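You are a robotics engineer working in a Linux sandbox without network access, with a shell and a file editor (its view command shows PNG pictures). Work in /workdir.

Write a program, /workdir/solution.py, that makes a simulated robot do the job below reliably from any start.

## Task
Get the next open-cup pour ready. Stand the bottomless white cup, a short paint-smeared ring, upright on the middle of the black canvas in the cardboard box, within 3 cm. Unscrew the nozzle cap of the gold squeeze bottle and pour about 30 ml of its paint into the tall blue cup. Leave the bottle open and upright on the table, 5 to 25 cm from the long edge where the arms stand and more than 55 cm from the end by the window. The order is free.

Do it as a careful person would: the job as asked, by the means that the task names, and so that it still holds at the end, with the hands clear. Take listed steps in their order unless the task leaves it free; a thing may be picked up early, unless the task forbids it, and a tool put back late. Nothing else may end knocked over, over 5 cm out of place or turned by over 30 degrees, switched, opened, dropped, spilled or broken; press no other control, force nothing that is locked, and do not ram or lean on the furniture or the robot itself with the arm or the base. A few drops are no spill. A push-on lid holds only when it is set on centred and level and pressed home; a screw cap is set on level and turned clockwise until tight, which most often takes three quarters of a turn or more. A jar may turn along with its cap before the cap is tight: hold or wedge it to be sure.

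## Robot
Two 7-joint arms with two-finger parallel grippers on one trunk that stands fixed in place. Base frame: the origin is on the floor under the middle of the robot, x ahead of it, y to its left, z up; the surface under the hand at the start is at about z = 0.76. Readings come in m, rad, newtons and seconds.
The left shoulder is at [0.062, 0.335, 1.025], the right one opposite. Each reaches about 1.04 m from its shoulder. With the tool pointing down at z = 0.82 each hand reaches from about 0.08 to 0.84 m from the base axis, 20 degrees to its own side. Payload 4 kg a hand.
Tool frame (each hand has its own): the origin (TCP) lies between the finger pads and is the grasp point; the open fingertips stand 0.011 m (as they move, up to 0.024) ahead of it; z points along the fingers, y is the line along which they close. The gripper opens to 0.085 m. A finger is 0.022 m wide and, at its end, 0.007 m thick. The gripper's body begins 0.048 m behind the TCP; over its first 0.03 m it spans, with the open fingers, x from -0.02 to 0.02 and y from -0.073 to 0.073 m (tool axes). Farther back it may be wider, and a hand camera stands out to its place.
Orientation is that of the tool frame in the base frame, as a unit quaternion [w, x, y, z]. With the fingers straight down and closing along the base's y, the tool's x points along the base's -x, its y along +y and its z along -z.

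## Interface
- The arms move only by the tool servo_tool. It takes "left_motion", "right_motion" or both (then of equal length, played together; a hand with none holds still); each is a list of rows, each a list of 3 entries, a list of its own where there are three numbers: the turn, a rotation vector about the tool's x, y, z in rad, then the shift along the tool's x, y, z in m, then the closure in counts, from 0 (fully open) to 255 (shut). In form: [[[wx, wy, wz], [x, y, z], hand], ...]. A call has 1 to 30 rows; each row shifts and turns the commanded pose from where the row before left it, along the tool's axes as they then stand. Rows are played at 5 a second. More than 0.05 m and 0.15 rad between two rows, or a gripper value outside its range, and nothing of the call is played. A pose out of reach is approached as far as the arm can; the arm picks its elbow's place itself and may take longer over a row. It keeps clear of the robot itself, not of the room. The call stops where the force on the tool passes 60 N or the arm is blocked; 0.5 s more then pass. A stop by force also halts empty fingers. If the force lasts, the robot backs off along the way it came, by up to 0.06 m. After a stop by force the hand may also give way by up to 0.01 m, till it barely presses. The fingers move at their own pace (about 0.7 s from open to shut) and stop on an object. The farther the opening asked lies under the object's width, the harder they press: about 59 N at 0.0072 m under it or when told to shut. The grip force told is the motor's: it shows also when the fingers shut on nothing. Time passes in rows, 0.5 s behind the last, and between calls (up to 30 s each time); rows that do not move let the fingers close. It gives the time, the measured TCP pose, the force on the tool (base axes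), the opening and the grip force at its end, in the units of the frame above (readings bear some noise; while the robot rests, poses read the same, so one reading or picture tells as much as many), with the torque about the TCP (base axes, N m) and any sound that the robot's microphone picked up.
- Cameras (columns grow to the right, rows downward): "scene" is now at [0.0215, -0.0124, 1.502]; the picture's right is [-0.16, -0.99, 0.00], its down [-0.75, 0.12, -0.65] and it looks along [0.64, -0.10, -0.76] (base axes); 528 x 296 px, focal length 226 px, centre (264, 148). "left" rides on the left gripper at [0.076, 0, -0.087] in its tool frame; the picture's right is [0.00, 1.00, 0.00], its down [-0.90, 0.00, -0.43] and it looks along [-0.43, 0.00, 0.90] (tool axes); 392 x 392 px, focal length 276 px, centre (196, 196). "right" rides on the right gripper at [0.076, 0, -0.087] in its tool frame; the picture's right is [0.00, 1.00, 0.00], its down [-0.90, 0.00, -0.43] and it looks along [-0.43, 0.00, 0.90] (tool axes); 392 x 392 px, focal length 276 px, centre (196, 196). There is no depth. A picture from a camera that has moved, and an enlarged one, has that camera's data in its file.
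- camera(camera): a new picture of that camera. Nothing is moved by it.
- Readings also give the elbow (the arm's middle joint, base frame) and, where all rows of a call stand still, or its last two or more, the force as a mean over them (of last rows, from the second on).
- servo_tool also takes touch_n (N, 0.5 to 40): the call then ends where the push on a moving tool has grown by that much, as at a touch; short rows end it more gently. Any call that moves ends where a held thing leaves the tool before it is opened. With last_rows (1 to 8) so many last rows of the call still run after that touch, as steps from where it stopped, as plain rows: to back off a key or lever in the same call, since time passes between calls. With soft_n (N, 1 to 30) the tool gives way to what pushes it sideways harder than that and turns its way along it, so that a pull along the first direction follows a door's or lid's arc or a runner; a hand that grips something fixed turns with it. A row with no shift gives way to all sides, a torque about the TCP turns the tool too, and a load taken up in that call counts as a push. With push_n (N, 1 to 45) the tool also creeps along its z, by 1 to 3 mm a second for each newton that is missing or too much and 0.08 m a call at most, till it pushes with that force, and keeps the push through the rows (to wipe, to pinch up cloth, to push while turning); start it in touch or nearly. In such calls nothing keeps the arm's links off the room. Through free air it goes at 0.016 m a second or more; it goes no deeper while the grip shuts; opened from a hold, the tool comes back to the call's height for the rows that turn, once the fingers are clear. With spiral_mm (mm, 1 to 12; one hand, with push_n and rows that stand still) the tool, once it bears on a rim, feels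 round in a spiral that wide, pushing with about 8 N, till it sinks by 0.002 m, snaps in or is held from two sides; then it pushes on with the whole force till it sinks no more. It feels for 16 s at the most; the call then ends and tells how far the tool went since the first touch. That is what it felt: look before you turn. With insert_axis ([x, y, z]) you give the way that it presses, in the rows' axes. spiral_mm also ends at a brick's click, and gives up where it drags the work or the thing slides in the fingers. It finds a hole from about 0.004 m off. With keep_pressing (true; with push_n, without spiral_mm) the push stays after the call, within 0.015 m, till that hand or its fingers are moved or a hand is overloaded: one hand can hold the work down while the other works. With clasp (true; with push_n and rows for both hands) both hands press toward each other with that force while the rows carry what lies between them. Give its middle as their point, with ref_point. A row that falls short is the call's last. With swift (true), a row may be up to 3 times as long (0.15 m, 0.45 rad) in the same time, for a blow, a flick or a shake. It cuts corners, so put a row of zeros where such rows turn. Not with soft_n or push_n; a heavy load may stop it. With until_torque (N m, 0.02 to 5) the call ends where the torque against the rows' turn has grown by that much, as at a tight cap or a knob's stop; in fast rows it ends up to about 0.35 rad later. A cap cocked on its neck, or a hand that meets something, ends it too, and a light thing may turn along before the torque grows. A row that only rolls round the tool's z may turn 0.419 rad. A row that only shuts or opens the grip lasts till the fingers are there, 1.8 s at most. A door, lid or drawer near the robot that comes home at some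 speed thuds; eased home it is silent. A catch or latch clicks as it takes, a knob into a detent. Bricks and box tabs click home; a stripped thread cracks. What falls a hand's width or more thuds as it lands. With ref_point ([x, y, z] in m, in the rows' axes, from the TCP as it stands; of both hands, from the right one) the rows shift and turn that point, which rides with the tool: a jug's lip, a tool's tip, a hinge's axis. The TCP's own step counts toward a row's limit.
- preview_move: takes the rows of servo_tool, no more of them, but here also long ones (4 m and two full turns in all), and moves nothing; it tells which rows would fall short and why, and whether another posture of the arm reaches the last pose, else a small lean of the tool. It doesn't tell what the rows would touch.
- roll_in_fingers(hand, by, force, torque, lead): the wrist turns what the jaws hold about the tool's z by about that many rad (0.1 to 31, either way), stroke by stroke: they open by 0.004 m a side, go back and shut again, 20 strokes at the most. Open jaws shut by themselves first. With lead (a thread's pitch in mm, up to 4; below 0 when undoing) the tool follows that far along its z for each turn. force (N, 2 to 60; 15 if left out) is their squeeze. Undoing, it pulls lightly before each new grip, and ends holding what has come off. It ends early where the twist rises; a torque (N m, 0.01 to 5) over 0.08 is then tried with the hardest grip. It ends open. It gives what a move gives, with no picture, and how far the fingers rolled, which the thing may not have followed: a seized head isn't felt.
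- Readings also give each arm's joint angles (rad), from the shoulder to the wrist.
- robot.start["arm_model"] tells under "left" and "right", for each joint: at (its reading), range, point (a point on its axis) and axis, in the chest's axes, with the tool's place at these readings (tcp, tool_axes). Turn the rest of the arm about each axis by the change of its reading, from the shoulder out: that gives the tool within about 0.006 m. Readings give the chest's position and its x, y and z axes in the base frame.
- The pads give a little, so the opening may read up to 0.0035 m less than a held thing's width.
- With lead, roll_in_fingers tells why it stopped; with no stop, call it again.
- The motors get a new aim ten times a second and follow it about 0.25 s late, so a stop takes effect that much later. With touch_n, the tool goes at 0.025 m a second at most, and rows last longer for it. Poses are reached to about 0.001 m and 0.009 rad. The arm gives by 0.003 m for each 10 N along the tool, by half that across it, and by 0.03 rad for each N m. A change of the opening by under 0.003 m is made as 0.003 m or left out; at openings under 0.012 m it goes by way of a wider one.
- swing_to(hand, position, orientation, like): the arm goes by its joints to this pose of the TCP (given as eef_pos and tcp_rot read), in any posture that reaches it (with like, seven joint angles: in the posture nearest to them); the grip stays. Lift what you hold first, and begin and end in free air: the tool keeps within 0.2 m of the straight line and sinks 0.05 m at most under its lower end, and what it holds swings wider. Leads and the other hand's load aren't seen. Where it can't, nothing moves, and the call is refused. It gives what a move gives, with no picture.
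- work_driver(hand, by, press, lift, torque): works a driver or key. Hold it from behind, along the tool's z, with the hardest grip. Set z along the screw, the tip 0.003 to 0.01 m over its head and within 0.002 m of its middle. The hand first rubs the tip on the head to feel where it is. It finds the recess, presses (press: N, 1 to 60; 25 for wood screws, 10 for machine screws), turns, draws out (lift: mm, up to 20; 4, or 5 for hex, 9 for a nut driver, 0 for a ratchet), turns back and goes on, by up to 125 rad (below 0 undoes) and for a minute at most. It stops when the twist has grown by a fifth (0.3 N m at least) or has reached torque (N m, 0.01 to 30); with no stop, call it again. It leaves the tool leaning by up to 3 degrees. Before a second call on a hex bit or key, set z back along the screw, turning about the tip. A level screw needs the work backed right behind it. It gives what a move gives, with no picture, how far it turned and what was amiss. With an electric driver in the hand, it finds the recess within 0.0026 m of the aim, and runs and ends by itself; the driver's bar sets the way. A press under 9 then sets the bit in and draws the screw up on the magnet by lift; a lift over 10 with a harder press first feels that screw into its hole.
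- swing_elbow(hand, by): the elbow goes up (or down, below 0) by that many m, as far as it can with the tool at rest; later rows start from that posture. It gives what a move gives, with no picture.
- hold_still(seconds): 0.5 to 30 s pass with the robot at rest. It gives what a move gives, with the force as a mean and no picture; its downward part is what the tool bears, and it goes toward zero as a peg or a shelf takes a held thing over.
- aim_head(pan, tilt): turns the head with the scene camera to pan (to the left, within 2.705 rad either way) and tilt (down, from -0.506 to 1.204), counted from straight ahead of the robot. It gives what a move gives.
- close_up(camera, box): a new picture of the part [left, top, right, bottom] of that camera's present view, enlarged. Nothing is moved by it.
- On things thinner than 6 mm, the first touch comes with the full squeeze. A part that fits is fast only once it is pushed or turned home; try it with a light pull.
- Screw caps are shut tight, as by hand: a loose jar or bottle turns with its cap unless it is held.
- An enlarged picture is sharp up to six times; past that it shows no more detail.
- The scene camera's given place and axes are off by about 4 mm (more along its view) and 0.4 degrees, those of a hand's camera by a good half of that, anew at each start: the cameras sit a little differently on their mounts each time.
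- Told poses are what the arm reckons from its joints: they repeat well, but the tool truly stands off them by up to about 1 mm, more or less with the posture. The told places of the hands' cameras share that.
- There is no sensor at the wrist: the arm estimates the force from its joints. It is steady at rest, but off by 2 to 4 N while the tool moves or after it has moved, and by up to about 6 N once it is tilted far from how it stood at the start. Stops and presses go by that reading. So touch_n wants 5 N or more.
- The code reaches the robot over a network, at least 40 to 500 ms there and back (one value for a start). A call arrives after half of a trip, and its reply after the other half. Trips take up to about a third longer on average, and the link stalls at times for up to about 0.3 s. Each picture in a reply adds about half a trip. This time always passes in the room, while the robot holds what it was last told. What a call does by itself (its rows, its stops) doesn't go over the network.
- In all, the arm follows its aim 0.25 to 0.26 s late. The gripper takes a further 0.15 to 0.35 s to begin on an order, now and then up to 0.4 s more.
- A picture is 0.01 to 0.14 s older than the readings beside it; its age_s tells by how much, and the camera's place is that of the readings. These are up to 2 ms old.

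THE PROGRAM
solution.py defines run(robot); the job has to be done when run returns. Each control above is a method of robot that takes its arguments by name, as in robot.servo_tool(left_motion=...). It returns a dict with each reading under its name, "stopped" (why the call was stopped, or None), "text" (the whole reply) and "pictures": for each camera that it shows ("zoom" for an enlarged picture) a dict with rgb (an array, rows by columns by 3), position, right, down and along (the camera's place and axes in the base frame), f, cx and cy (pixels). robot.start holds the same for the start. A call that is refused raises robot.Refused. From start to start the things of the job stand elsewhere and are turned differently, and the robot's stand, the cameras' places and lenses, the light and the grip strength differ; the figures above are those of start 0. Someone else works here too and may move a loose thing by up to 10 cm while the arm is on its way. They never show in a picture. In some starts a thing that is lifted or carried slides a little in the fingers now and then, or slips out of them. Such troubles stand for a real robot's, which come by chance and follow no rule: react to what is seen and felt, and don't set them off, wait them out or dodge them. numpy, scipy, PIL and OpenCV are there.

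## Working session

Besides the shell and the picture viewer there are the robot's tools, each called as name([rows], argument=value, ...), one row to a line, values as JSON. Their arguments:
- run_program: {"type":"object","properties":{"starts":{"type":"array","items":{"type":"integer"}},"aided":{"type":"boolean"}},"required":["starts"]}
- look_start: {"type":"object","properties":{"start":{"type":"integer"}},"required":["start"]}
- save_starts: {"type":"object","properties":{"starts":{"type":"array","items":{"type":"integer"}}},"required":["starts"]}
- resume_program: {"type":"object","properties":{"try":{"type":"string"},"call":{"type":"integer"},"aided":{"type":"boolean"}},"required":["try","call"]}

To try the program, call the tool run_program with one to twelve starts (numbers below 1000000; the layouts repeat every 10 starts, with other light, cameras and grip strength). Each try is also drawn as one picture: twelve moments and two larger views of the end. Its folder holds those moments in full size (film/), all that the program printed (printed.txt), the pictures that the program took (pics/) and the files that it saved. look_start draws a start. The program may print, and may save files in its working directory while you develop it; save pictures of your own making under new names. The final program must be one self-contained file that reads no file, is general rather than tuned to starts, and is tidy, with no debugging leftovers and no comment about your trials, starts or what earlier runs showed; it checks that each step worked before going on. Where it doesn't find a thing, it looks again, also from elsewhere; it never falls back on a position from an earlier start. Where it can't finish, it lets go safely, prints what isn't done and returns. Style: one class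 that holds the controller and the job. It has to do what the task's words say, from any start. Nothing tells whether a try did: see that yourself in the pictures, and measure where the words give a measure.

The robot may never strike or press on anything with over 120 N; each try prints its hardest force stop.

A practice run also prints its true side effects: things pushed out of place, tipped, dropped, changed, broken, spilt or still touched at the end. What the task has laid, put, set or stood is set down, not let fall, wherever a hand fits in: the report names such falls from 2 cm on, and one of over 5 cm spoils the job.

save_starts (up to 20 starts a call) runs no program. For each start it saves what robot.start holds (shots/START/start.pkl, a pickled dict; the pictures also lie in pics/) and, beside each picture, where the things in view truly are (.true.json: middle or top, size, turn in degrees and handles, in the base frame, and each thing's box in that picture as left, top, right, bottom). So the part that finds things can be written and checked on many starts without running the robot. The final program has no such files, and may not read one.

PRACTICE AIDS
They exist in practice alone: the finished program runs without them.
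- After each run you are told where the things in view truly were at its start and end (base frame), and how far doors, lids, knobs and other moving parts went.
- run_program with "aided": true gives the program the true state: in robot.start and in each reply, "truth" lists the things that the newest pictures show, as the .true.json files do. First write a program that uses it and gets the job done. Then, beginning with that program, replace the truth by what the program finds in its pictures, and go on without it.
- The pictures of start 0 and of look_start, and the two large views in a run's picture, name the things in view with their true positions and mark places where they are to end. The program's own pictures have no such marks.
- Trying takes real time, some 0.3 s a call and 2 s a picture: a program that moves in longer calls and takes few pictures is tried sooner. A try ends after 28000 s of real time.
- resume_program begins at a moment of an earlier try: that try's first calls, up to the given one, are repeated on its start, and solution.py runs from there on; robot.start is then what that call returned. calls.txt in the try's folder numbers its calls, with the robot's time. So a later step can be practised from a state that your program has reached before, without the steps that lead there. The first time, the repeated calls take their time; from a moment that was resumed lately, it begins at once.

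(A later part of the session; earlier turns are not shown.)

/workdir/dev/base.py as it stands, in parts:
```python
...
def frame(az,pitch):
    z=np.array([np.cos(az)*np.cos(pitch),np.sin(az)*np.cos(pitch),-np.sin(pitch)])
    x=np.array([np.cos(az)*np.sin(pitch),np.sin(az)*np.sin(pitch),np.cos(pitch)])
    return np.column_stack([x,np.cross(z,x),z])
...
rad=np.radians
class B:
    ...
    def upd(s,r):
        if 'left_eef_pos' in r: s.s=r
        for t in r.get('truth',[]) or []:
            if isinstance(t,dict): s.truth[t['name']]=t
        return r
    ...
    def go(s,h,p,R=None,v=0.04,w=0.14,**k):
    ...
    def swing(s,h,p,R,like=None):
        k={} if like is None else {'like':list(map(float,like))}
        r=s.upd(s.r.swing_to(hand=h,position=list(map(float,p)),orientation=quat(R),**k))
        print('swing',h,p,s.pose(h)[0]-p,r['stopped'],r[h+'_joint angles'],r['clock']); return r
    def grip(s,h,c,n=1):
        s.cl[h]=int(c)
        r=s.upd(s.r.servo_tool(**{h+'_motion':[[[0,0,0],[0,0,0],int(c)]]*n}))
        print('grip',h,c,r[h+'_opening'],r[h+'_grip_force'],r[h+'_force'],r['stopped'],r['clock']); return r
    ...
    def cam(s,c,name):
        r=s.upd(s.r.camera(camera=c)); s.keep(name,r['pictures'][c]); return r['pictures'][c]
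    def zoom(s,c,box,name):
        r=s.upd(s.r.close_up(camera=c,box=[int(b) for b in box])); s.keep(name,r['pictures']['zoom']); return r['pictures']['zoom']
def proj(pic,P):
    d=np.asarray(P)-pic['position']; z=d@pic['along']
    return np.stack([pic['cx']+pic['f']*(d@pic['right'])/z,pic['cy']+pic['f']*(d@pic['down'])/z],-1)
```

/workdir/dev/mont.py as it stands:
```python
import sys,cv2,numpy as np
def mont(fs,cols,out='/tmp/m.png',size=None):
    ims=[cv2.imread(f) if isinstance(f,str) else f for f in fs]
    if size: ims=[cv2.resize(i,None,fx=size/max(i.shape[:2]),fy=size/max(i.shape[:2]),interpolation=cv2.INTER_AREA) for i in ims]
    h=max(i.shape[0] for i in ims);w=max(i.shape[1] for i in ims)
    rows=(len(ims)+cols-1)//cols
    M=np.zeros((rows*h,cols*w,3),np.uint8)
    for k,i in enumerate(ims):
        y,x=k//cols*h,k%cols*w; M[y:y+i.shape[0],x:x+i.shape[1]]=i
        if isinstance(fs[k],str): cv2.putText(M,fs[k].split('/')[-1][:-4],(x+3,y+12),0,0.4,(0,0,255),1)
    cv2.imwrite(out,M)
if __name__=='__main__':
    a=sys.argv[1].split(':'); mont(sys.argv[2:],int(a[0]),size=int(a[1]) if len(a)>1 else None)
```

run_program(starts=[0], aided=true)

```text
start 0: the program ran to its end; ended at 91 s after 22 calls; force stops 0; side effects: gold bottle is still touched; gold bottle/cap is still touched; picture: runs/003_start0/film.png
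truly, at the start (base frame, m): bottomless plastic cup middle [0.386, 0.329, 0.779], turned -85.0 degrees; wet black canvas middle [0.918, 0.047, 0.827], turned -48.0 degrees; gold paint bottle middle [0.437, -0.163, 0.839], turned 24.0 degrees; blue rinsing cup middle [0.44, 0.029, 0.815], turned -139.0 degrees; table front edge top [0.405, -0.15, 0.76], turned -90.0 degrees; gold paint bottle nozzle cap middle [0.437, -0.163, 0.928], turned 24.0 degrees
truly, at the end (base frame, m): bottomless plastic cup middle [0.386, 0.329, 0.779], turned -85.0 degrees; wet black canvas middle [0.918, 0.047, 0.827], turned -48.0 degrees; gold paint bottle middle [0.437, -0.163, 0.839], turned 24.0 degrees; blue rinsing cup middle [0.44, 0.029, 0.815], turned -139.0 degrees; table front edge top [0.405, -0.15, 0.76], turned -90.0 degrees; gold paint bottle nozzle cap middle [0.437, -0.163, 0.937], turned 53.0 degrees; black paint bottle middle [0.7, -0.502, 0.864], turned -105.0 degrees; black paint bottle nozzle cap middle [0.7, -0.502, 0.978], turned -105.0 degrees
 [0.76, 0.968]}, 'white mixing cup': {'name': 'white mixing cup', 'centre': [0.65, -0.61, 0.808], 'size': [0.083, 0.081, 0.095], 'yaw': -90.0, 'tilt': 0, 'foot_top_z': [0.76, 0.855]}}
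go right [ 0.437 -0.283  0.835] err [0.0001 0.0005 0.0003] 0.0085 None q [-1.082, 1.494, -0.75, 1.656, 2.717, -1.222, -0.682] F [1.3, 1.4, 1.9] t 18.4 []
go right [ 0.437 -0.163  0.835] err [ 0.0006 -0.0003  0.0006] 0.0028 None q [-0.949, 1.571, -0.85, 1.845, 2.613, -0.878, -0.592] F [2.1, -1.0, -0.7] t 20.5 []
grip right 90 0.0553 0.1 [1.9, -0.9, -0.8] None 21.9
grip right 100 0.0524 0.1 [1.9, -1.0, -0.7] None 23.4
grip right 106 0.0512 15.8 [2.1, -1.1, -0.6] None 25.0
grip right 112 0.0512 22.2 [2.0, -0.8, -0.6] None 26.5
grip right 118 0.0512 34.5 [2.0, -1.0, -0.8] None 28.0
grip right 124 0.0512 57.2 [1.9, -0.8, -0.8] None 29.5
swing left [np.float64(0.437), np.float64(-0.163), 1.1] [ 0.      0.0005 -0.0002] None [0.942, 0.913, 0.227, 0.237, -0.199, 1.998, -2.452] 45.2
go left [ 0.437 -0.163  1.   ] err [ 0.0002 -0.0002  0.0006] 0.0072 None q [0.983, 0.812, 0.19, 0.778, -0.138, 1.559, -2.426] F [-1.6, 1.8, -0.1] t 46.8 []
[ 0.437 -0.163  0.928]
grip left 80 0.0585 0.0 [-1.6, 1.3, -0.3] None 48.6
go left [ 0.437 -0.163  0.927] err [ 0.0001 -0.0002  0.    ] 0.002 None q [0.995, 0.843, 0.188, 0.951, -0.141, 1.358, -2.409] F [-1.2, 1.0, -0.2] t 50.5 []
clock: 89.9
left_eef_pos: [0.4368, -0.163, 0.9363]
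left_tcp_rot: [0.001, 0.503, 0.864, -0.003]
left_force: [-0.6, 0.7, -0.3]
left_ft_torque: [-0.08, 0.18, -0.06]
left_opening: 0.0367
left_grip_force: 58.8
left_joint angles: [1.068, 0.841, 0.374, 0.951, -0.284, 1.388, -2.847]
left_elbow: [0.2172, 0.057, 1.303]
right_eef_pos: [0.4376, -0.1639, 0.8359]
right_tcp_rot: [-0.5, 0.5, 0.5, 0.5]
right_force: [-0.2, 0.0, -0.6]
right_ft_torque: [0.05, 0.17, 0.38]
right_opening: 0.0512
right_grip_force: 57.4
right_joint angles: [-0.951, 1.567, -0.848, 1.847, 2.609, -0.878, -0.588]
right_elbow: [0.2979, -0.6769, 1.0312]
chest position: [-0.0001, -0.0001, 1.0248]
chest axes: [[1.0, 0.0, 0.0], [0.0, 1.0, 0.0], [0.0, 0.0, 1.0]]
head pan, tilt: [0.0, 0.949]
fingers rolled: -6.807
strokes: 3
stopped: it has come off its thread and is still held
{'name': 'gold paint bottle nozzle cap', 'centre': [0.437, -0.163, 0.937], 'size': [0.037, 0.037, 0.046], 'yaw': 53.0, 'tilt': 1, 'foot_top_z': [0.914, 0.96]} {'name': 'gold paint bottle', 'centre': [0.437, -0.163, 0.839], 'size': [0.052, 0.052, 0.158], 'yaw': 24.0, 'tilt': 0, 'foot_top_z': [0.76, 0.918]}
```

```bash
cd /workdir/dev; cat base.py - > ../solution.py <<'E'
def run(robot):
    b=B(robot); b.cl={'left':255,'right':124}
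    p,D=b.pose('left')
    b.go('left',p+[0,0,0.05],v=0.015)
    b.cam('left','cap_held'); b.cam('right','open_r')
    D=frame(rad(-90),rad(90)) if False else D
    b.go('left',[0.35,0.2,0.99])
    b.go('left',[0.35,0.2,0.80])
    b.go('left',[0.35,0.2,0.775],v=0.004,touch_n=6)
    b.grip('left',60)
    b.go('left',[0.35,0.2,1.05])
    b.grip('left',0)
    cup=np.array([0.44,0.029,0.87])
    O=frame(rad(-90),rad(65))
    b.swing('left',cup+[0,0.122,0.16],O)
    b.go('left',cup+[0,0.122,0.04],O)
    pic=b.cam('left','cup0'); print(b.truth['blue rinsing cup']); cup[:2]=b.truth['blue rinsing cup']['centre'][:2]
    u=proj(pic,cup-[0,0,0.04]); box=[u[0]-95,max(0,u[1]-95),u[0]+95,max(0,u[1]-95)+190]
    b.zoom('left',box,'cup0z')
    R=frame(rad(90),0)
    p,_=b.pose('right'); b.go('right',p+[0,0,0.06],R,v=0.02)
    lip=np.array([0.083,0.0145,0])
    def pose(th,h):
        Rt=R@Rot.from_rotvec([0,0,rad(th)]).as_matrix()
        return cup+[-0.012,0,h]-Rt@lip,Rt
    p,Rt=pose(30,0.085); b.go('right',[p[0]-0.03,-0.163,p[2]],R);b.go('right',p-[0.03,0,0],R); b.go('right',p,Rt)
    b.zoom('left',box,'t30'); b.cam('right','r30')
    for th,h in ((40,0.07),(45,0.062),(50,0.056),(55,0.05),(60,0.045)):
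        b.go('right',*pose(th,h),w=0.03)
        b.zoom('left',box,f't{th}'); print(b.truth['blue rinsing cup'])
    b.cam('right','r60'); b.cam('scene','s60')
E
```

```text
(no output)
```

resume_program(try="003_start0", call=22, aided=true)

```text
start 0: the program ran to its end; ended at 138 s after 31 calls; force stops 0; side effects: gold bottle tipped; gold bottle is still touched; picture: runs/004_start0/film.png
truly, at the start (base frame, m): bottomless plastic cup middle [0.386, 0.329, 0.779], turned -85.0 degrees; wet black canvas middle [0.918, 0.047, 0.827], turned -48.0 degrees; gold paint bottle middle [0.437, -0.163, 0.839], turned 24.0 degrees; blue rinsing cup middle [0.44, 0.029, 0.815], turned -139.0 degrees; table front edge top [0.405, -0.15, 0.76], turned -90.0 degrees; gold paint bottle nozzle cap middle [0.437, -0.163, 0.928], turned 24.0 degrees
truly, at the end (base frame, m): bottomless plastic cup middle [0.386, 0.329, 0.779], turned -85.0 degrees; wet black canvas middle [0.918, 0.047, 0.827], turned -48.0 degrees; gold paint bottle middle [0.352, 0.029, 0.887], turned 36.0 degrees; blue rinsing cup middle [0.454, 0.036, 0.815], turned -135.0 degrees; gold paint bottle nozzle cap middle [0.35, 0.2, 0.783], turned 53.0 degrees
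044, 1.726, -0.073, 1.052, 1.257] 116.7
go left [0.44  0.151 0.91 ] err [ 0.0001 -0.0005 -0.0002] 0.0035 None q [-0.511, 0.572, -0.915, 1.948, 0.042, 0.684, 1.253] F [-1.1, 0.5, -0.4] t 118.3 []
{'name': 'blue rinsing cup', 'centre': [0.44, 0.029, 0.815], 'size': [0.089, 0.087, 0.11], 'yaw': -139.0, 'tilt': 0, 'foot_top_z': [0.76, 0.87]}
go right [ 0.4378 -0.1636  0.8957] err [-0.0005  0.0001  0.0005] 0.0 None q [-0.972, 1.447, -0.918, 1.923, 2.55, -0.869, -0.646] F [1.4, 0.0, -1.8] t 120.7 []
go right [ 0.3439 -0.163   0.8904] err [-0.0007 -0.0001  0.0004] 0.0063 None q [-1.114, 1.477, -0.857, 2.189, 2.576, -0.733, -0.494] F [1.2, -0.7, 0.2] t 122.1 []
go right [0.3439 0.029  0.8904] err [ 0.0001  0.0002 -0.001 ] 0.008 None q [-0.714, 1.962, -1.288, 2.258, 2.356, 0.044, -0.307] F [1.9, 0.2, -1.2] t 124.0 []
go right [0.3739 0.029  0.8904] err [ 0.0001 -0.0008  0.0008] 0.0032 None q [-0.684, 1.848, -1.243, 2.182, 2.04, -0.098, -0.572] F [0.2, 0.9, -0.7] t 125.6 []
go right [0.3635 0.029  0.8857] err [-0.0002 -0.0002  0.0005] 0.0052 None q [-0.702, 1.908, -1.26, 2.208, 1.948, -0.035, -0.623] F [0.5, 0.3, -0.7] t 128.7 []
{'name': 'blue rinsing cup', 'centre': [0.454, 0.036, 0.815], 'size': [0.089, 0.087, 0.11], 'yaw': -135.0, 'tilt': 0, 'foot_top_z': [0.76, 0.87]}
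go right [0.3591 0.029  0.8836] err [ 0.0002  0.0007 -0.0007] 0.0049 None q [-0.696, 1.901, -1.241, 2.21, 1.904, -0.054, -0.654] F [1.9, 1.0, 0.2] t 130.6 []
{'name': 'blue rinsing cup', 'centre': [0.454, 0.036, 0.815], 'size': [0.089, 0.087, 0.11], 'yaw': -135.0, 'tilt': 0, 'foot_top_z': [0.76, 0.87]}
go right [0.3551 0.029  0.8838] err [-0.0002 -0.0007  0.0008] 0.0052 None q [-0.707, 1.918, -1.248, 2.222, 1.852, -0.035, -0.688] F [0.9, 0.9, -0.9] t 132.7 []
{'name': 'blue rinsing cup', 'centre': [0.454, 0.036, 0.815], 'size': [0.089, 0.087, 0.11], 'yaw': -135.0, 'tilt': 0, 'foot_top_z': [0.76, 0.87]}
go right [0.3517 0.029  0.8843] err [ 0.0001  0.0002 -0.0004] 0.0042 None q [-0.721, 1.976, -1.288, 2.236, 1.986, 0.04, -0.888] F [1.3, 0.2, -1.2] t 134.6 []
{'name': 'blue rinsing cup', 'centre': [0.454, 0.036, 0.815], 'size': [0.089, 0.087, 0.11], 'yaw': -135.0, 'tilt': 0, 'foot_top_z': [0.76, 0.87]}
go right [0.3489 0.029  0.8861] err [-0.0002 -0.0001 -0.0007] 0.002 None q [-0.724, 1.986, -1.3, 2.243, 1.885, 0.059, -0.876] F [2.1, 2.6, -1.6] t 136.7 []
{'name': 'blue rinsing cup', 'centre': [0.454, 0.036, 0.815], 'size': [0.089, 0.087, 0.11], 'yaw': -135.0, 'tilt': 0, 'foot_top_z': [0.76, 0.87]}
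```

```bash
cd /workdir/runs/004_start0; head -14 printed.txt | cut -c1-250; python3 /workdir/dev/mont.py 4 cap_held.png open_r.png cup0.png cup0z.png t30.png r30.png t40.png t45.png t50.png t55.png t60.png r60.png
```

```text
go left [ 0.4367 -0.1631  0.9861] err [0.0001 0.0005 0.0004] 0.0 None q [1.056, 0.82, 0.38, 0.831, -0.279, 1.527, -2.864] F [-0.5, 0.1, -1.8] t 92.0 []
go left [0.35 0.2  0.99] err [-0.0009  0.0003 -0.0005] 0.0039 None q [0.876, 0.084, 0.508, 1.976, -0.056, 1.091, -2.433] F [-1.2, -0.6, -0.6] t 95.7 []
go left [0.35 0.2  0.8 ] err [0.0004 0.     0.001 ] 0.0048 None q [0.672, 0.485, 0.342, 2.269, -0.389, 0.438, -2.1] F [-0.9, 0.5, -0.2] t 97.5 []
go left [0.35  0.2   0.775] err [ 0.0003 -0.0006  0.0084] 0.0 stopped in row 7 (left hand): the force on the tool changed by as much as was asked; the commanded pose now lies on the row's line, as far along as the tool got q [0.639, 0.534, 0.298, 2.2
grip left 60 0.0656 0.2 [-1.4, -1.1, 0.5] None 101.2
go left [0.35 0.2  1.05] err [-0.0001  0.0004  0.0001] 0.0028 None q [0.911, 0.021, 0.517, 1.829, -0.017, 1.29, -2.478] F [0.2, 0.7, -1.9] t 103.5 []
grip left 0 0.0852 0.0 [-0.2, 0.4, -0.4] None 105.0
swing left [0.44  0.151 1.03 ] [-0.0005  0.0002  0.0002] None [-0.63, 0.4, -1.044, 1.726, -0.073, 1.052, 1.257] 116.7
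go left [0.44  0.151 0.91 ] err [ 0.0001 -0.0005 -0.0002] 0.0035 None q [-0.511, 0.572, -0.915, 1.948, 0.042, 0.684, 1.253] F [-1.1, 0.5, -0.4] t 118.3 []
{'name': 'blue rinsing cup', 'centre': [0.44, 0.029, 0.815], 'size': [0.089, 0.087, 0.11], 'yaw': -139.0, 'tilt': 0, 'foot_top_z': [0.76, 0.87]}
go right [ 0.4378 -0.1636  0.8957] err [-0.0005  0.0001  0.0005] 0.0 None q [-0.972, 1.447, -0.918, 1.923, 2.55, -0.869, -0.646] F [1.4, 0.0, -1.8] t 120.7 []
go right [ 0.3439 -0.163   0.8904] err [-0.0007 -0.0001  0.0004] 0.0063 None q [-1.114, 1.477, -0.857, 2.189, 2.576, -0.733, -0.494] F [1.2, -0.7, 0.2] t 122.1 []
go right [0.3439 0.029  0.8904] err [ 0.0001  0.0002 -0.001 ] 0.008 None q [-0.714, 1.962, -1.288, 2.258, 2.356, 0.044, -0.307] F [1.9, 0.2, -1.2] t 124.0 []
go right [0.3739 0.029  0.8904] err [ 0.0001 -0.0008  0.0008] 0.0032 None q [-0.684, 1.848, -1.243, 2.182, 2.04, -0.098, -0.572] F [0.2, 0.9, -0.7] t 125.6 []
```

View /tmp/m.png

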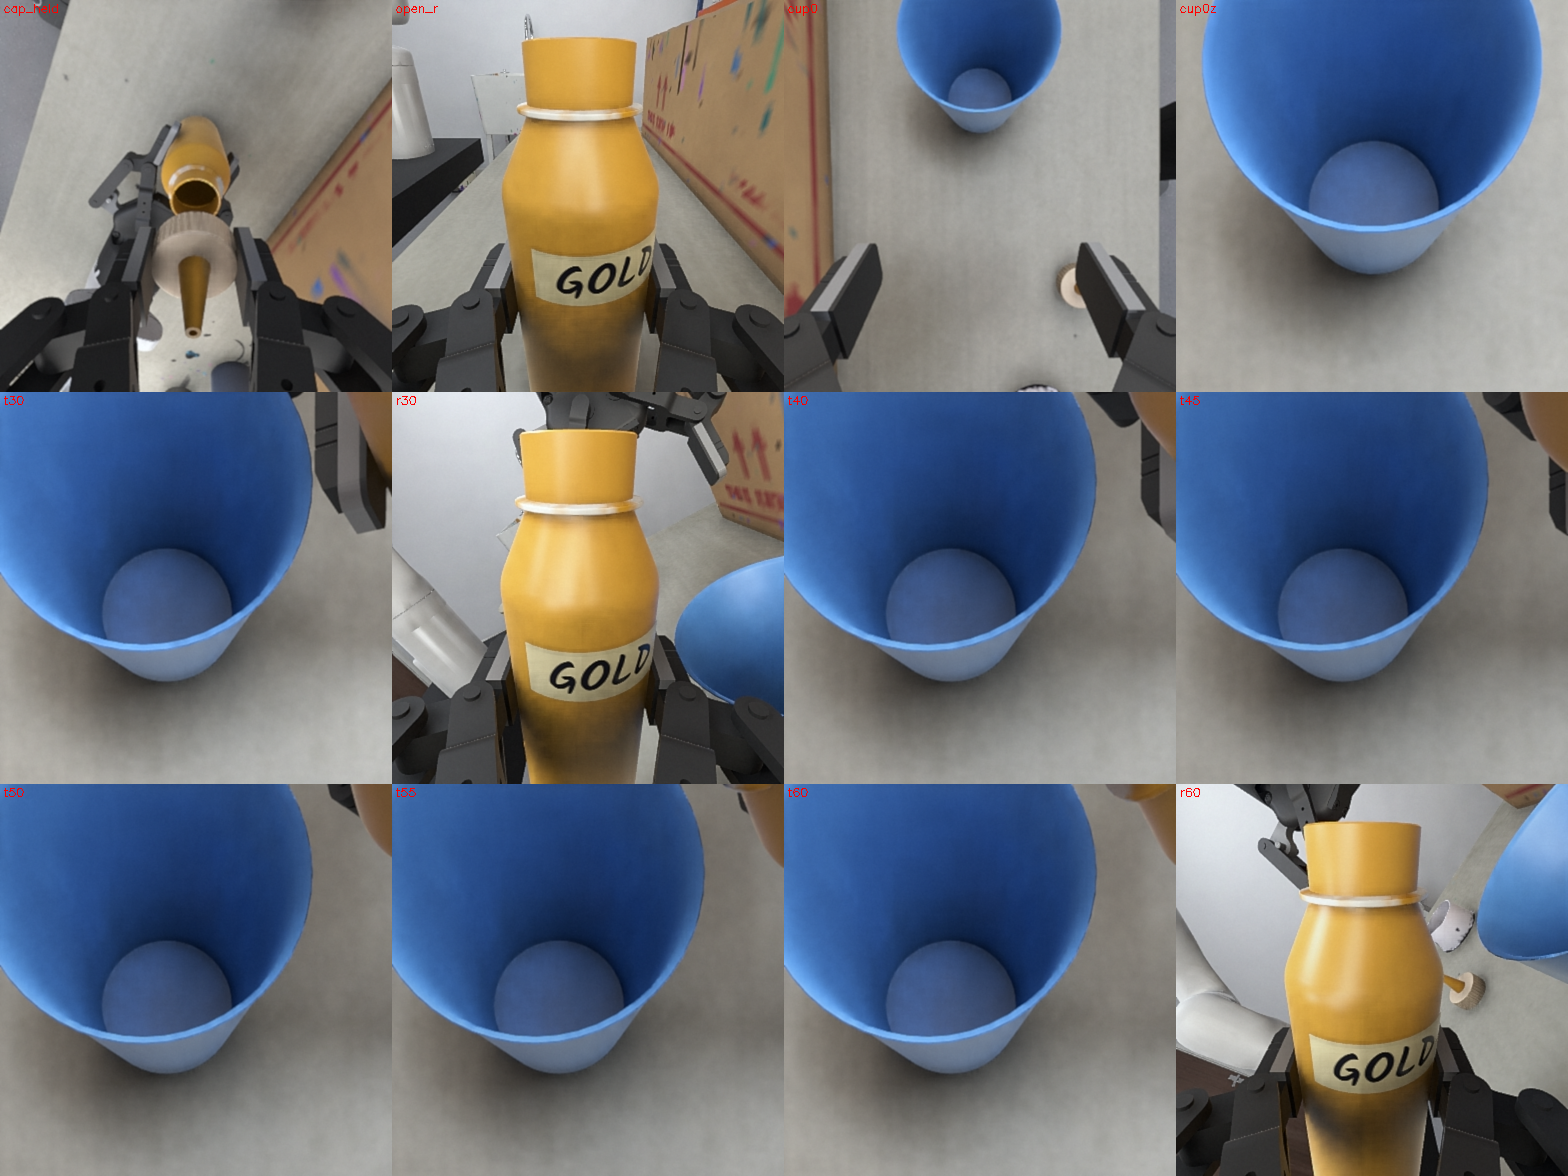

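```bash
cd /workdir/dev; tail -3 ../runs/004_start0/calls.txt; cat base.py - > ../solution.py <<'E'
def run(robot):
    b=B(robot); b.cl={'left':0,'right':124}
    cup=np.array([0.454,0.036,0.87])
    O=frame(rad(-90),rad(55))
    camp=cup+[0.01,0.075,0.15]
    b.go('left',camp-O@np.array([0.076,0,-0.087]),O)
    pic=b.cam('left','cup0')
    u=proj(pic,cup-[0,0,0.02]); print(u); box=[u[0]-100,max(0,u[1]-100),u[0]+100,max(0,u[1]-100)+200]
    R=frame(rad(90),0)
    lip=np.array([0.083,0.0145,0])
    def pose(th,h):
        Rt=R@Rot.from_rotvec([0,0,rad(th)]).as_matrix()
        return cup+[-0.012,0,h]-Rt@lip,Rt
    for th,h in ((63,0.048),(66,0.046),(69,0.044),(72,0.042),(74,0.04),(76,0.04),(78,0.04),(80,0.04),(82,0.04),(84,0.04),(86,0.04)):
        b.go('right',*pose(th,h),w=0.03)
        z=b.zoom('left',box,f't{th}')['rgb'].astype(int)
        c=z[170:,100:260]; gold=((c[...,0]>c[...,2]+30)&(c[...,0]>1.6*c[...,2])).sum(); print(th,gold,b.truth['blue rinsing cup'])
        if gold>150: break
    b.cam('right','r0')
    for k in range(10):
        b.zoom('left',box,f'u{k}'); r=b.upd(robot.hold_still(seconds=0.5+0.3*k)); print(r['clock'],r['right_force'])
    b.cam('right','r1'); b.cam('scene','s60')
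E
```

```text
51 137.0 s close_up
52 137.6 s camera
53 138.1 s camera
```

resume_program(try="004_start0", call=53, aided=true)

```text
start 0: the program ran to its end; ended at 193 s after 47 calls; force stops 0; side effects: gold bottle tipped; gold bottle is still touched; picture: runs/005_start0/film.png
truly, at the start (base frame, m): bottomless plastic cup middle [0.386, 0.329, 0.779], turned -85.0 degrees; wet black canvas middle [0.918, 0.047, 0.827], turned -48.0 degrees; gold paint bottle middle [0.437, -0.163, 0.839], turned 24.0 degrees; blue rinsing cup middle [0.44, 0.029, 0.815], turned -139.0 degrees; table front edge top [0.405, -0.15, 0.76], turned -90.0 degrees; gold paint bottle nozzle cap middle [0.437, -0.163, 0.928], turned 24.0 degrees
truly, at the end (base frame, m): bottomless plastic cup middle [0.386, 0.329, 0.779], turned -85.0 degrees; wet black canvas middle [0.918, 0.047, 0.827], turned -48.0 degrees; gold paint bottle middle [0.361, 0.036, 0.918], turned 78.0 degrees; blue rinsing cup middle [0.452, 0.037, 0.815], turned -139.0 degrees; table front edge top [0.405, -0.15, 0.76], turned -90.0 degrees; gold paint bottle nozzle cap middle [0.35, 0.2, 0.783], turned 53.0 degrees; cardboard splash box middle [0.897, 0.075, 0.871], turned -90.0 degrees
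0.037, 0.815], 'size': [0.089, 0.087, 0.11], 'yaw': -139.0, 'tilt': 0, 'foot_top_z': [0.76, 0.87]}
go right [0.3582 0.036  0.9011] err [ 0.0009 -0.0001 -0.0001] 0.0051 None q [-0.696, 2.025, -1.419, 2.231, 1.782, 0.171, -1.054] F [1.9, 1.1, -0.7] t 148.8 []
74 0 {'name': 'blue rinsing cup', 'centre': [0.452, 0.037, 0.815], 'size': [0.089, 0.087, 0.11], 'yaw': -139.0, 'tilt': 0, 'foot_top_z': [0.76, 0.87]}
go right [0.358 0.036 0.904] err [-0.0006 -0.      0.    ] 0.0084 None q [-0.698, 2.058, -1.449, 2.246, 1.868, 0.215, -1.164] F [2.0, 1.0, -1.6] t 150.5 []
76 0 {'name': 'blue rinsing cup', 'centre': [0.452, 0.037, 0.815], 'size': [0.089, 0.087, 0.11], 'yaw': -139.0, 'tilt': 0, 'foot_top_z': [0.76, 0.87]}
go right [0.3578 0.036  0.9069] err [0.     0.0003 0.0004] 0.0025 None q [-0.693, 2.028, -1.436, 2.239, 1.81, 0.182, -1.159] F [1.2, 1.2, -0.7] t 152.2 []
78 0 {'name': 'blue rinsing cup', 'centre': [0.452, 0.037, 0.815], 'size': [0.089, 0.087, 0.11], 'yaw': -139.0, 'tilt': 0, 'foot_top_z': [0.76, 0.87]}
go right [0.3577 0.036  0.9099] err [ 0.0002 -0.     -0.0009] 0.0038 None q [-0.693, 2.039, -1.452, 2.241, 1.805, 0.202, -1.196] F [0.7, 0.3, -0.8] t 154.1 []
80 0 {'name': 'blue rinsing cup', 'centre': [0.452, 0.037, 0.815], 'size': [0.089, 0.087, 0.11], 'yaw': -139.0, 'tilt': 0, 'foot_top_z': [0.76, 0.87]}
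go right [0.3578 0.036  0.9128] err [0.     0.0002 0.0007] 0.0031 None q [-0.688, 2.021, -1.454, 2.246, 1.841, 0.192, -1.281] F [1.8, -0.1, -1.5] t 156.0 []
82 0 {'name': 'blue rinsing cup', 'centre': [0.452, 0.037, 0.815], 'size': [0.089, 0.087, 0.11], 'yaw': -139.0, 'tilt': 0, 'foot_top_z': [0.76, 0.87]}
go right [0.3579 0.036  0.9157] err [ 0.0002 -0.0001 -0.0001] 0.0073 None q [-0.688, 2.028, -1.464, 2.257, 1.925, 0.206, -1.396] F [2.5, 1.2, -1.8] t 157.9 []
84 0 {'name': 'blue rinsing cup', 'centre': [0.452, 0.037, 0.815], 'size': [0.089, 0.087, 0.11], 'yaw': -139.0, 'tilt': 0, 'foot_top_z': [0.76, 0.87]}
go right [0.3582 0.036  0.9187] err [-0.0013  0.0003 -0.0007] 0.0088 None q [-0.681, 1.984, -1.447, 2.248, 1.859, 0.168, -1.391] F [1.0, -0.6, -1.5] t 159.7 []
86 0 {'name': 'blue rinsing cup', 'centre': [0.452, 0.037, 0.815], 'size': [0.089, 0.087, 0.11], 'yaw': -139.0, 'tilt': 0, 'foot_top_z': [0.76, 0.87]}
162.5 [1.7, -0.4, -0.2]
164.6 [1.7, -0.4, -0.4]
167.0 [1.7, -0.4, -0.3]
169.7 [1.5, -0.2, -0.2]
172.6 [1.5, -0.3, -0.3]
175.9 [1.5, -0.3, -0.2]
179.5 [1.6, -0.5, -0.1]
183.3 [1.7, -0.3, -0.1]
187.5 [1.7, -0.3, -0.2]
192.0 [1.6, -0.3, 0.1]
```

```bash
cd /workdir/runs/005_start0; head -12 printed.txt | cut -c1-250; python3 /workdir/dev/mont.py 4 cup0.png t63.png t72.png t80.png t86.png r0.png u9.png s60.png; tail -1 calls.txt
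```

```text
go left [0.464  0.1234 0.9051] err [0.0006 0.0001 0.0007] 0.003 None q [-0.572, 0.733, -0.99, 1.906, -0.007, 0.621, 1.351] F [-2.6, 1.9, 1.4] t 139.9 []
[210.3767 125.8404]
go right [0.3615 0.036  0.8932] err [ 0.0001 -0.0001 -0.0003] 0.0079 None q [-0.695, 1.983, -1.349, 2.218, 1.871, 0.082, -0.937] F [-0.2, 0.8, 0.2] t 141.8 []
63 0 {'name': 'blue rinsing cup', 'centre': [0.452, 0.037, 0.815], 'size': [0.089, 0.087, 0.11], 'yaw': -139.0, 'tilt': 0, 'foot_top_z': [0.76, 0.87]}
go right [0.3603 0.036  0.8955] err [0.0002 0.0003 0.    ] 0.0073 None q [-0.684, 1.944, -1.332, 2.217, 1.812, 0.045, -0.955] F [1.5, 1.0, -0.5] t 143.5 []
66 0 {'name': 'blue rinsing cup', 'centre': [0.452, 0.037, 0.815], 'size': [0.089, 0.087, 0.11], 'yaw': -139.0, 'tilt': 0, 'foot_top_z': [0.76, 0.87]}
go right [0.3593 0.036  0.8978] err [-0.0002 -0.0005  0.0003] 0.0063 None q [-0.702, 2.037, -1.41, 2.234, 1.836, 0.169, -1.009] F [0.8, 0.4, -1.6] t 145.3 []
69 0 {'name': 'blue rinsing cup', 'centre': [0.452, 0.037, 0.815], 'size': [0.089, 0.087, 0.11], 'yaw': -139.0, 'tilt': 0, 'foot_top_z': [0.76, 0.87]}
go right [0.3586 0.036  0.9001] err [-0.0008  0.0003 -0.0001] 0.0079 None q [-0.696, 2.014, -1.395, 2.229, 1.777, 0.136, -1.014] F [1.6, -0.4, 0.2] t 147.1 []
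72 0 {'name': 'blue rinsing cup', 'centre': [0.452, 0.037, 0.815], 'size': [0.089, 0.087, 0.11], 'yaw': -139.0, 'tilt': 0, 'foot_top_z': [0.76, 0.87]}
go right [0.3582 0.036  0.9011] err [ 0.0009 -0.0001 -0.0001] 0.0051 None q [-0.696, 2.025, -1.419, 2.231, 1.782, 0.171, -1.054] F [1.9, 1.1, -0.7] t 148.8 []
74 0 {'name': 'blue rinsing cup', 'centre': [0.452, 0.037, 0.815], 'size': [0.089, 0.087, 0.11], 'yaw': -139.0, 'tilt': 0, 'foot_top_z': [0.76, 0.87]}
100 192.8 s camera
```

View /tmp/m.png

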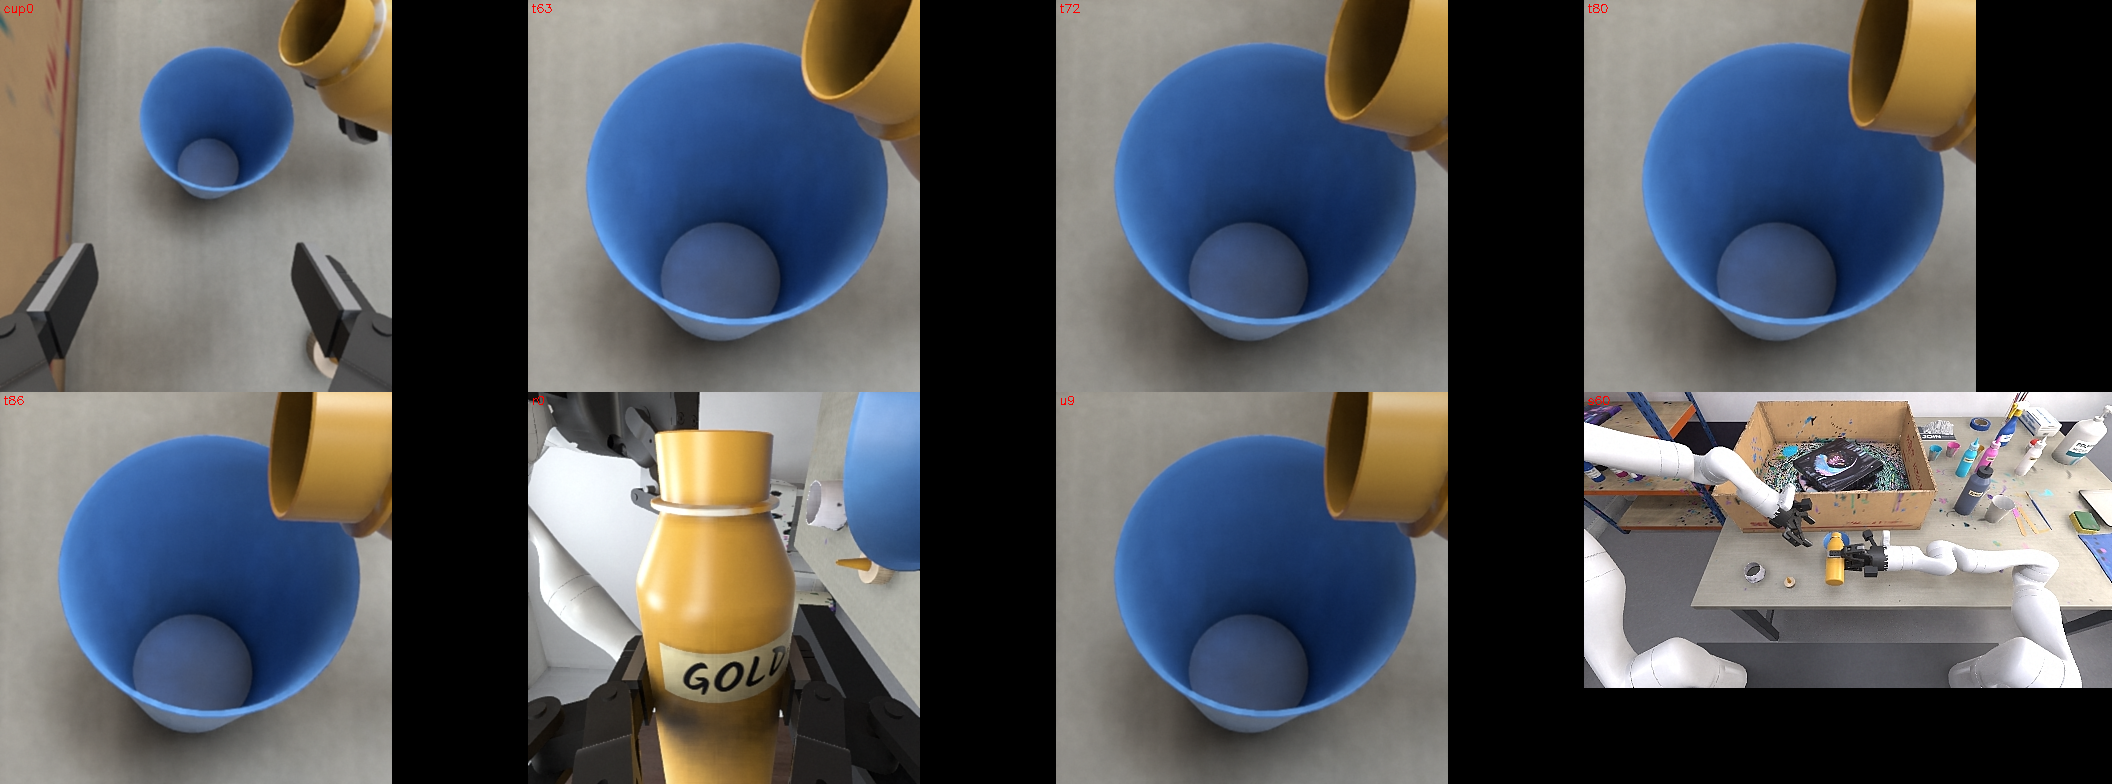

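```bash
cd /workdir/dev; cat base.py - > ../solution.py <<'E'
def run(robot):
    b=B(robot); b.cl={'left':0,'right':124}
    cup=np.array([0.452,0.037,0.87])
    pic=b.cam('left','cup0')
    u=proj(pic,cup-[0,0,0.02]); print(u); box=[u[0]-100,max(0,u[1]-100),u[0]+100,max(0,u[1]-100)+200]
    R=frame(rad(90),0)
    lip=np.array([0.083,0.0145,0])
    def pose(th,h):
        Rt=R@Rot.from_rotvec([0,0,rad(th)]).as_matrix()
        return cup+[-0.008,0,h]-Rt@lip,Rt
    for th in range(88,125,2):
        b.go('right',*pose(th,0.03),w=0.03)
        z=b.zoom('left',box,f't{th}')['rgb'].astype(int)
        c=z[200:,100:260]; gold=((c[...,0]>c[...,2]+30)&(c[...,0]>1.6*c[...,2])).sum(); print(th,gold)
        if gold>50: break
    b.cam('right','r0')
    for k in range(12):
        b.zoom('left',box,f'u{k:02d}'); r=b.upd(robot.hold_still(seconds=0.5+0.3*k)); print(r['clock'],r['right_force'])
    b.cam('right','r1'); print(b.truth['blue rinsing cup'],b.truth['gold paint bottle'])
E
```

```text
(no output)
```

resume_program(try="005_start0", call=100, aided=true)

```text
start 0: the program ran to its end; ended at 245 s after 37 calls; force stops 0; side effects: gold bottle tipped; gold bottle is still touched; picture: runs/006_start0/film.png
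truly, at the start (base frame, m): bottomless plastic cup middle [0.386, 0.329, 0.779], turned -85.0 degrees; wet black canvas middle [0.918, 0.047, 0.827], turned -48.0 degrees; gold paint bottle middle [0.437, -0.163, 0.839], turned 24.0 degrees; blue rinsing cup middle [0.44, 0.029, 0.815], turned -139.0 degrees; table front edge top [0.405, -0.15, 0.76], turned -90.0 degrees; gold paint bottle nozzle cap middle [0.437, -0.163, 0.928], turned 24.0 degrees
truly, at the end (base frame, m): bottomless plastic cup middle [0.386, 0.329, 0.779], turned -85.0 degrees; wet black canvas middle [0.918, 0.047, 0.827], turned -48.0 degrees; gold paint bottle middle [0.365, 0.036, 0.922], turned 107.0 degrees; blue rinsing cup middle [0.452, 0.037, 0.815], turned -139.0 degrees; table front edge top [0.405, -0.15, 0.76], turned -90.0 degrees; gold paint bottle nozzle cap middle [0.35, 0.2, 0.783], turned 53.0 degrees; cardboard splash box middle [0.897, 0.075, 0.871], turned -90.0 degrees
[213.325  127.0772]
go right [0.3605 0.037  0.9116] err [ 0.0005  0.0002 -0.0001] 0.0046 None q [-0.682, 1.997, -1.433, 2.234, 1.843, 0.161, -1.389] F [1.2, 0.4, -0.1] t 194.7 []
88 0
go right [0.361  0.037  0.9145] err [ 0.0001 -0.     -0.0005] 0.0057 None q [-0.684, 2.04, -1.477, 2.246, 1.871, 0.222, -1.447] F [0.4, 0.8, -1.3] t 196.4 []
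90 0
go right [0.3616 0.037  0.9174] err [-0.0004  0.0001  0.0004] 0.0034 None q [-0.679, 2.016, -1.475, 2.241, 1.824, 0.204, -1.452] F [0.8, 0.2, -0.5] t 198.1 []
92 0
go right [0.3622 0.037  0.9203] err [0.0006 0.0001 0.    ] 0.0015 None q [-0.677, 2.014, -1.485, 2.239, 1.806, 0.209, -1.475] F [1.6, 0.4, -0.9] t 199.8 []
94 13
go right [0.363  0.037  0.9231] err [-0.0011 -0.0005  0.0002] 0.002 None q [-0.675, 1.998, -1.482, 2.248, 1.88, 0.199, -1.593] F [-0.2, 0.1, 0.0] t 201.6 []
96 1314
204.4 [-0.3, 0.1, -0.2]
206.5 [-0.3, 0.2, -0.1]
208.9 [-0.2, 0.1, 0.0]
211.6 [-0.2, 0.1, -0.1]
214.7 [-0.3, 0.2, 0.0]
217.9 [-0.3, 0.1, 0.1]
221.5 [-0.3, 0.0, 0.1]
225.4 [-0.3, 0.2, 0.2]
229.6 [-0.2, 0.3, 0.1]
234.2 [-0.3, 0.1, 0.2]
238.9 [-0.2, 0.3, 0.1]
244.1 [-0.2, 0.2, 0.2]
{'name': 'blue rinsing cup', 'centre': [0.452, 0.037, 0.815], 'size': [0.089, 0.087, 0.11], 'yaw': -139.0, 'tilt': 0, 'foot_top_z': [0.76, 0.87]} {'name': 'gold paint bottle', 'centre': [0.365, 0.036, 0.922], 'size': [0.052, 0.052, 0.158], 'yaw': 107.0, 'tilt': 96, 'foot_top_z': [0.882, 0.963]}
```

```bash
cd /workdir/runs/006_start0; python3 /workdir/dev/mont.py 4 t92.png t94.png t96.png r0.png u00.png u01.png u02.png u04.png u06.png u08.png u11.png r1.png; tail -1 calls.txt
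```

```text
137 244.4 s camera
```

View /tmp/m.png

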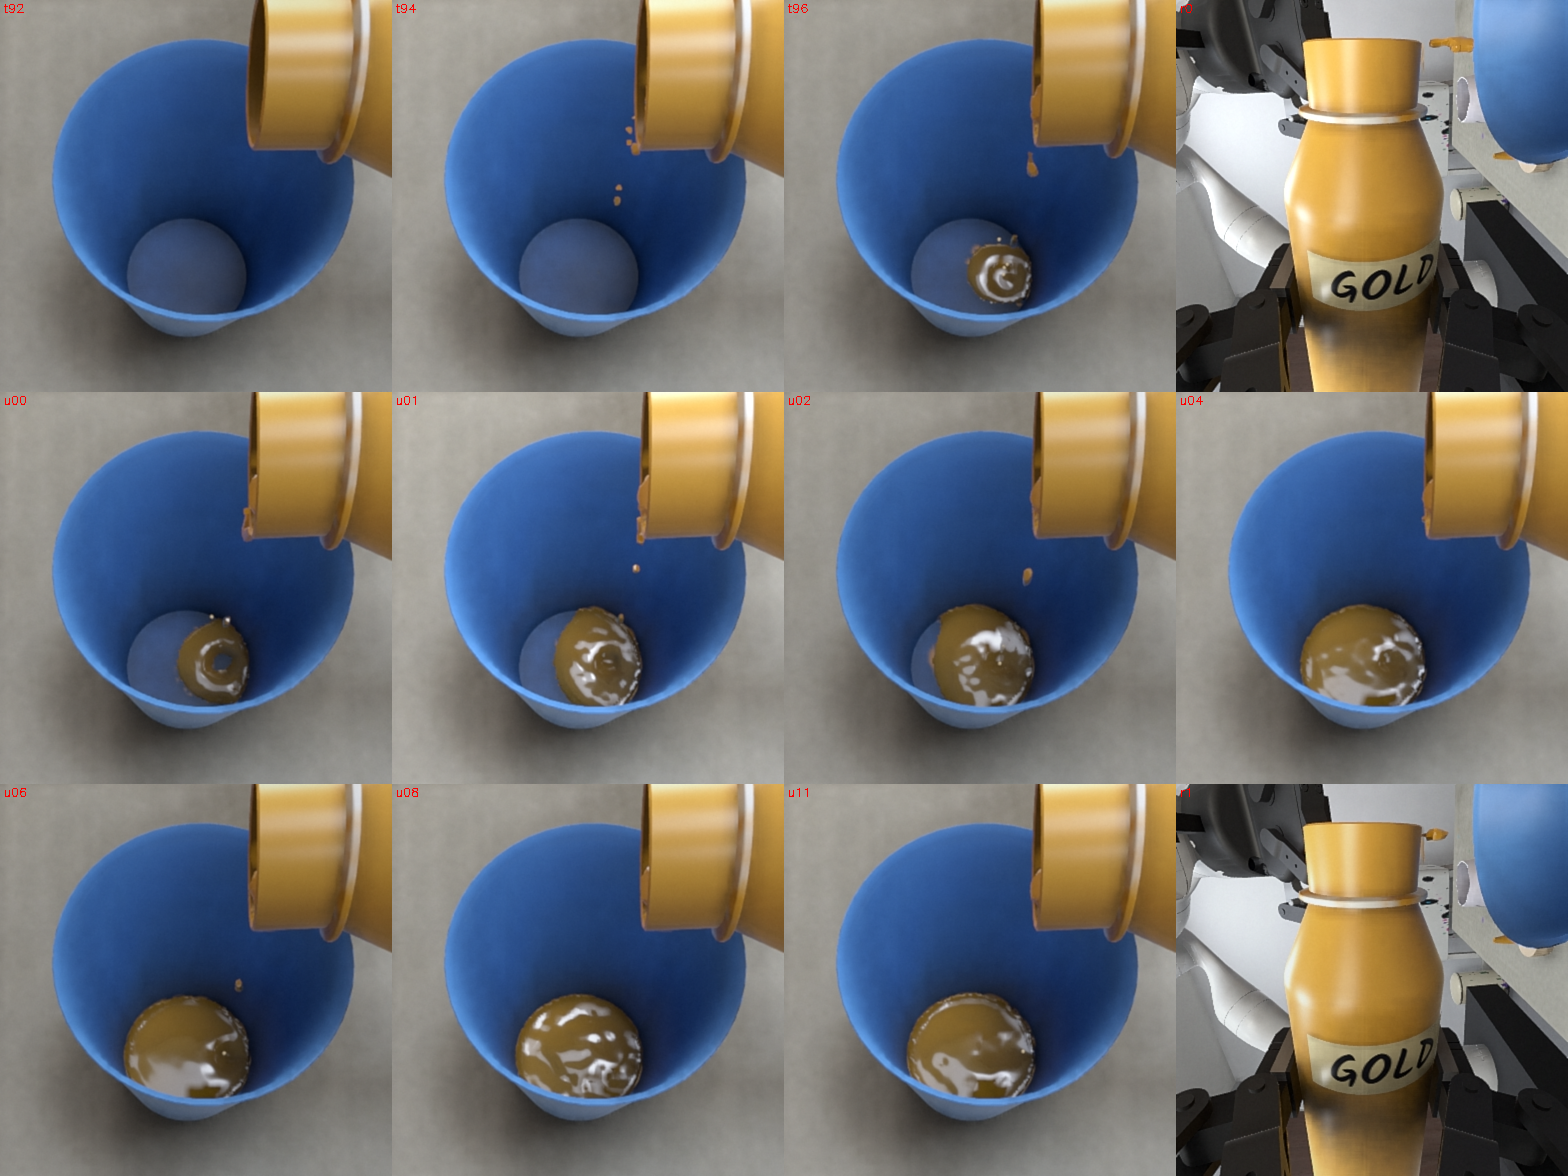

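```bash
cd /workdir/dev; cat > vis0.py <<'E'
import pickle,numpy as np,cv2
from scipy.optimize import least_squares
from scipy.ndimage import map_coordinates,gaussian_filter1d
np.set_printoptions(precision=4,suppress=True,linewidth=200)
def load(f): return pickle.load(open(f,'rb'))
def proj(pic,P):
    d=np.asarray(P)-pic['position']; z=d@pic['along']
    return np.stack([pic['cx']+pic['f']*(d@pic['right'])/z,pic['cy']+pic['f']*(d@pic['down'])/z],-1)
def back(p,uv,z):
    uv=np.asarray(uv,float)
    d=p['along']+((uv[...,0:1]-p['cx'])*p['right']+(uv[...,1:2]-p['cy'])*p['down'])/p['f']
    return p['position']+d*((z-p['position'][2])/d[...,2:3])
def edges(p,img,c,r,z,angs,span,sign=0):
    s=np.linspace(-span,span,61)
    P=np.stack([c[0]+(r+s)[None]*np.cos(angs)[:,None],c[1]+(r+s)[None]*np.sin(angs)[:,None],np.full((len(angs),61),z)],-1)
    uv=proj(p,P); v=map_coordinates(img,[uv[...,1]-.5,uv[...,0]-.5],order=1)
    g=gaussian_filter1d(v,2,axis=1,order=1); g=np.abs(g) if sign==0 else g*sign
    k=g.argmax(1); return P[np.arange(len(angs)),k],g.max(1)
def circ(P):
    f=lambda x:np.hypot(P[:,0]-x[0],P[:,1]-x[1])-x[2]
    r=least_squares(f,[*P[:,:2].mean(0),0.03],loss='cauchy',f_scale=0.0004); return r.x,np.median(np.abs(r.fun))
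E
python3 - <<'E'
from vis0 import *
for f,c in (('../runs/004_start0/cup0z.pkl',(0.44,0.029)),('../runs/005_start0/t63.pkl',(0.452,0.037)),('../runs/006_start0/t92.pkl',(0.452,0.037))):
    p=load(f)['pic']; im=p['rgb'].astype(float); blue=(im[...,2]-im[...,0])/(im.sum(2)+10)
    a=np.radians(np.r_[np.arange(-100,30,3),np.arange(150,200,3)]) if '004' not in f else np.radians(np.r_[np.arange(-25,35,2),np.arange(145,205,2)])
    P,g=edges(p,blue,c,0.044,0.87,a,0.005,-1); x,e=circ(P); print('rim',x,e, p['position'])
    for zb in (0.76,0.762,0.764,0.766,0.77):
        a=np.radians(np.arange(-200,20,3))
        P,g=edges(p,im[...,0],x[:2],0.028,zb,a,0.005,-1); y,e=circ(P); print('  floor',zb,y[:2]-x[:2],y[2],e)
p=load('../runs/006_start0/t92.pkl')['pic']
import glob
for f in sorted(glob.glob('../runs/006_start0/u*.pkl'))[3:]:
    d=load(f);p=d['pic']; im=p['rgb'].astype(float); blue=(im[...,2]-im[...,0])/(im.sum(2)+10)
    a=np.radians(np.arange(-200,20,3))
    P,g=edges(p,blue,x[:2],0.029,0.77,a,0.006,1); uv=proj(p,P)
    def res(v):
        Q=back(p,uv,v[0]); return np.hypot(Q[:,0]-x[0],Q[:,1]-x[1])-v[1]
    r=least_squares(res,[0.77,0.029],loss='cauchy',f_scale=0.0004); print(f[-7:],d['s']['clock'],r.x,np.median(np.abs(r.fun)))
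E
```

```text
rim [0.44   0.0302 0.0447] 5.002509648805928e-05 [0.439  0.1189 1.0205]
  floor 0.76 [-0.0003  0.0002] 0.029606306883538696 4.1159488972342465e-05
  floor 0.762 [-0.0003  0.0009] 0.02939559149447353 4.709694381084713e-05
  floor 0.764 [-0.0003  0.0015] 0.029159680430522115 6.318291729737885e-05
  floor 0.766 [-0.0003  0.0023] 0.02899079950546391 4.7105758518852306e-05
  floor 0.77 [-0.0003  0.0037] 0.028533486329348847 4.127951481857836e-05
rim [0.4515 0.0387 0.0446] 4.642019125170038e-05 [0.4642 0.1117 1.02  ]
  floor 0.76 [-0.0004  0.0001] 0.029609126511006483 4.443399553432509e-05
  floor 0.762 [-0.0003  0.0007] 0.029409160330384085 5.284884447836688e-05
  floor 0.764 [-0.0002  0.0012] 0.029162046944442317 5.3824647831258315e-05
  floor 0.766 [-0.0001  0.0018] 0.02894730244372319 4.567141486803636e-05
  floor 0.77 [0.0001 0.0029] 0.02847897815547012 5.038596494987002e-05
rim [0.4515 0.0389 0.0446] 4.163470671837005e-05 [0.4641 0.1119 1.02  ]
  floor 0.76 [-0.0004  0.0002] 0.029635591964557652 5.8922502833829576e-05
  floor 0.762 [-0.0003  0.0008] 0.029410077229852165 5.692795100335421e-05
  floor 0.764 [-0.0002  0.0013] 0.029179565096800968 4.511306470591017e-05
  floor 0.766 [-0.0001  0.0019] 0.028955899395841034 5.3342571309018816e-05
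  floor 0.77 [0.0001 0.003 ] 0.02850798840148047 4.222188371477177e-05
u03.pkl 208.9 [0.7727 0.028 ] 0.00028516900494640444
u04.pkl 211.6 [0.7666 0.0303] 0.00030274169123260114
u05.pkl 214.7 [0.7674 0.0305] 0.00025305693508269854
u06.pkl 217.9 [0.768  0.0304] 0.00021994930157879025
u07.pkl 221.5 [0.7688 0.0306] 0.00024494604579785445
u08.pkl 225.4 [0.7687 0.0306] 0.0001894388334599626
u09.pkl 229.6 [0.7693 0.0305] 0.00027497083377769037
u10.pkl 234.2 [0.7704 0.0308] 0.0002412481318301487
u11.pkl 238.9 [0.7707 0.0307] 0.0002568752836936746
```

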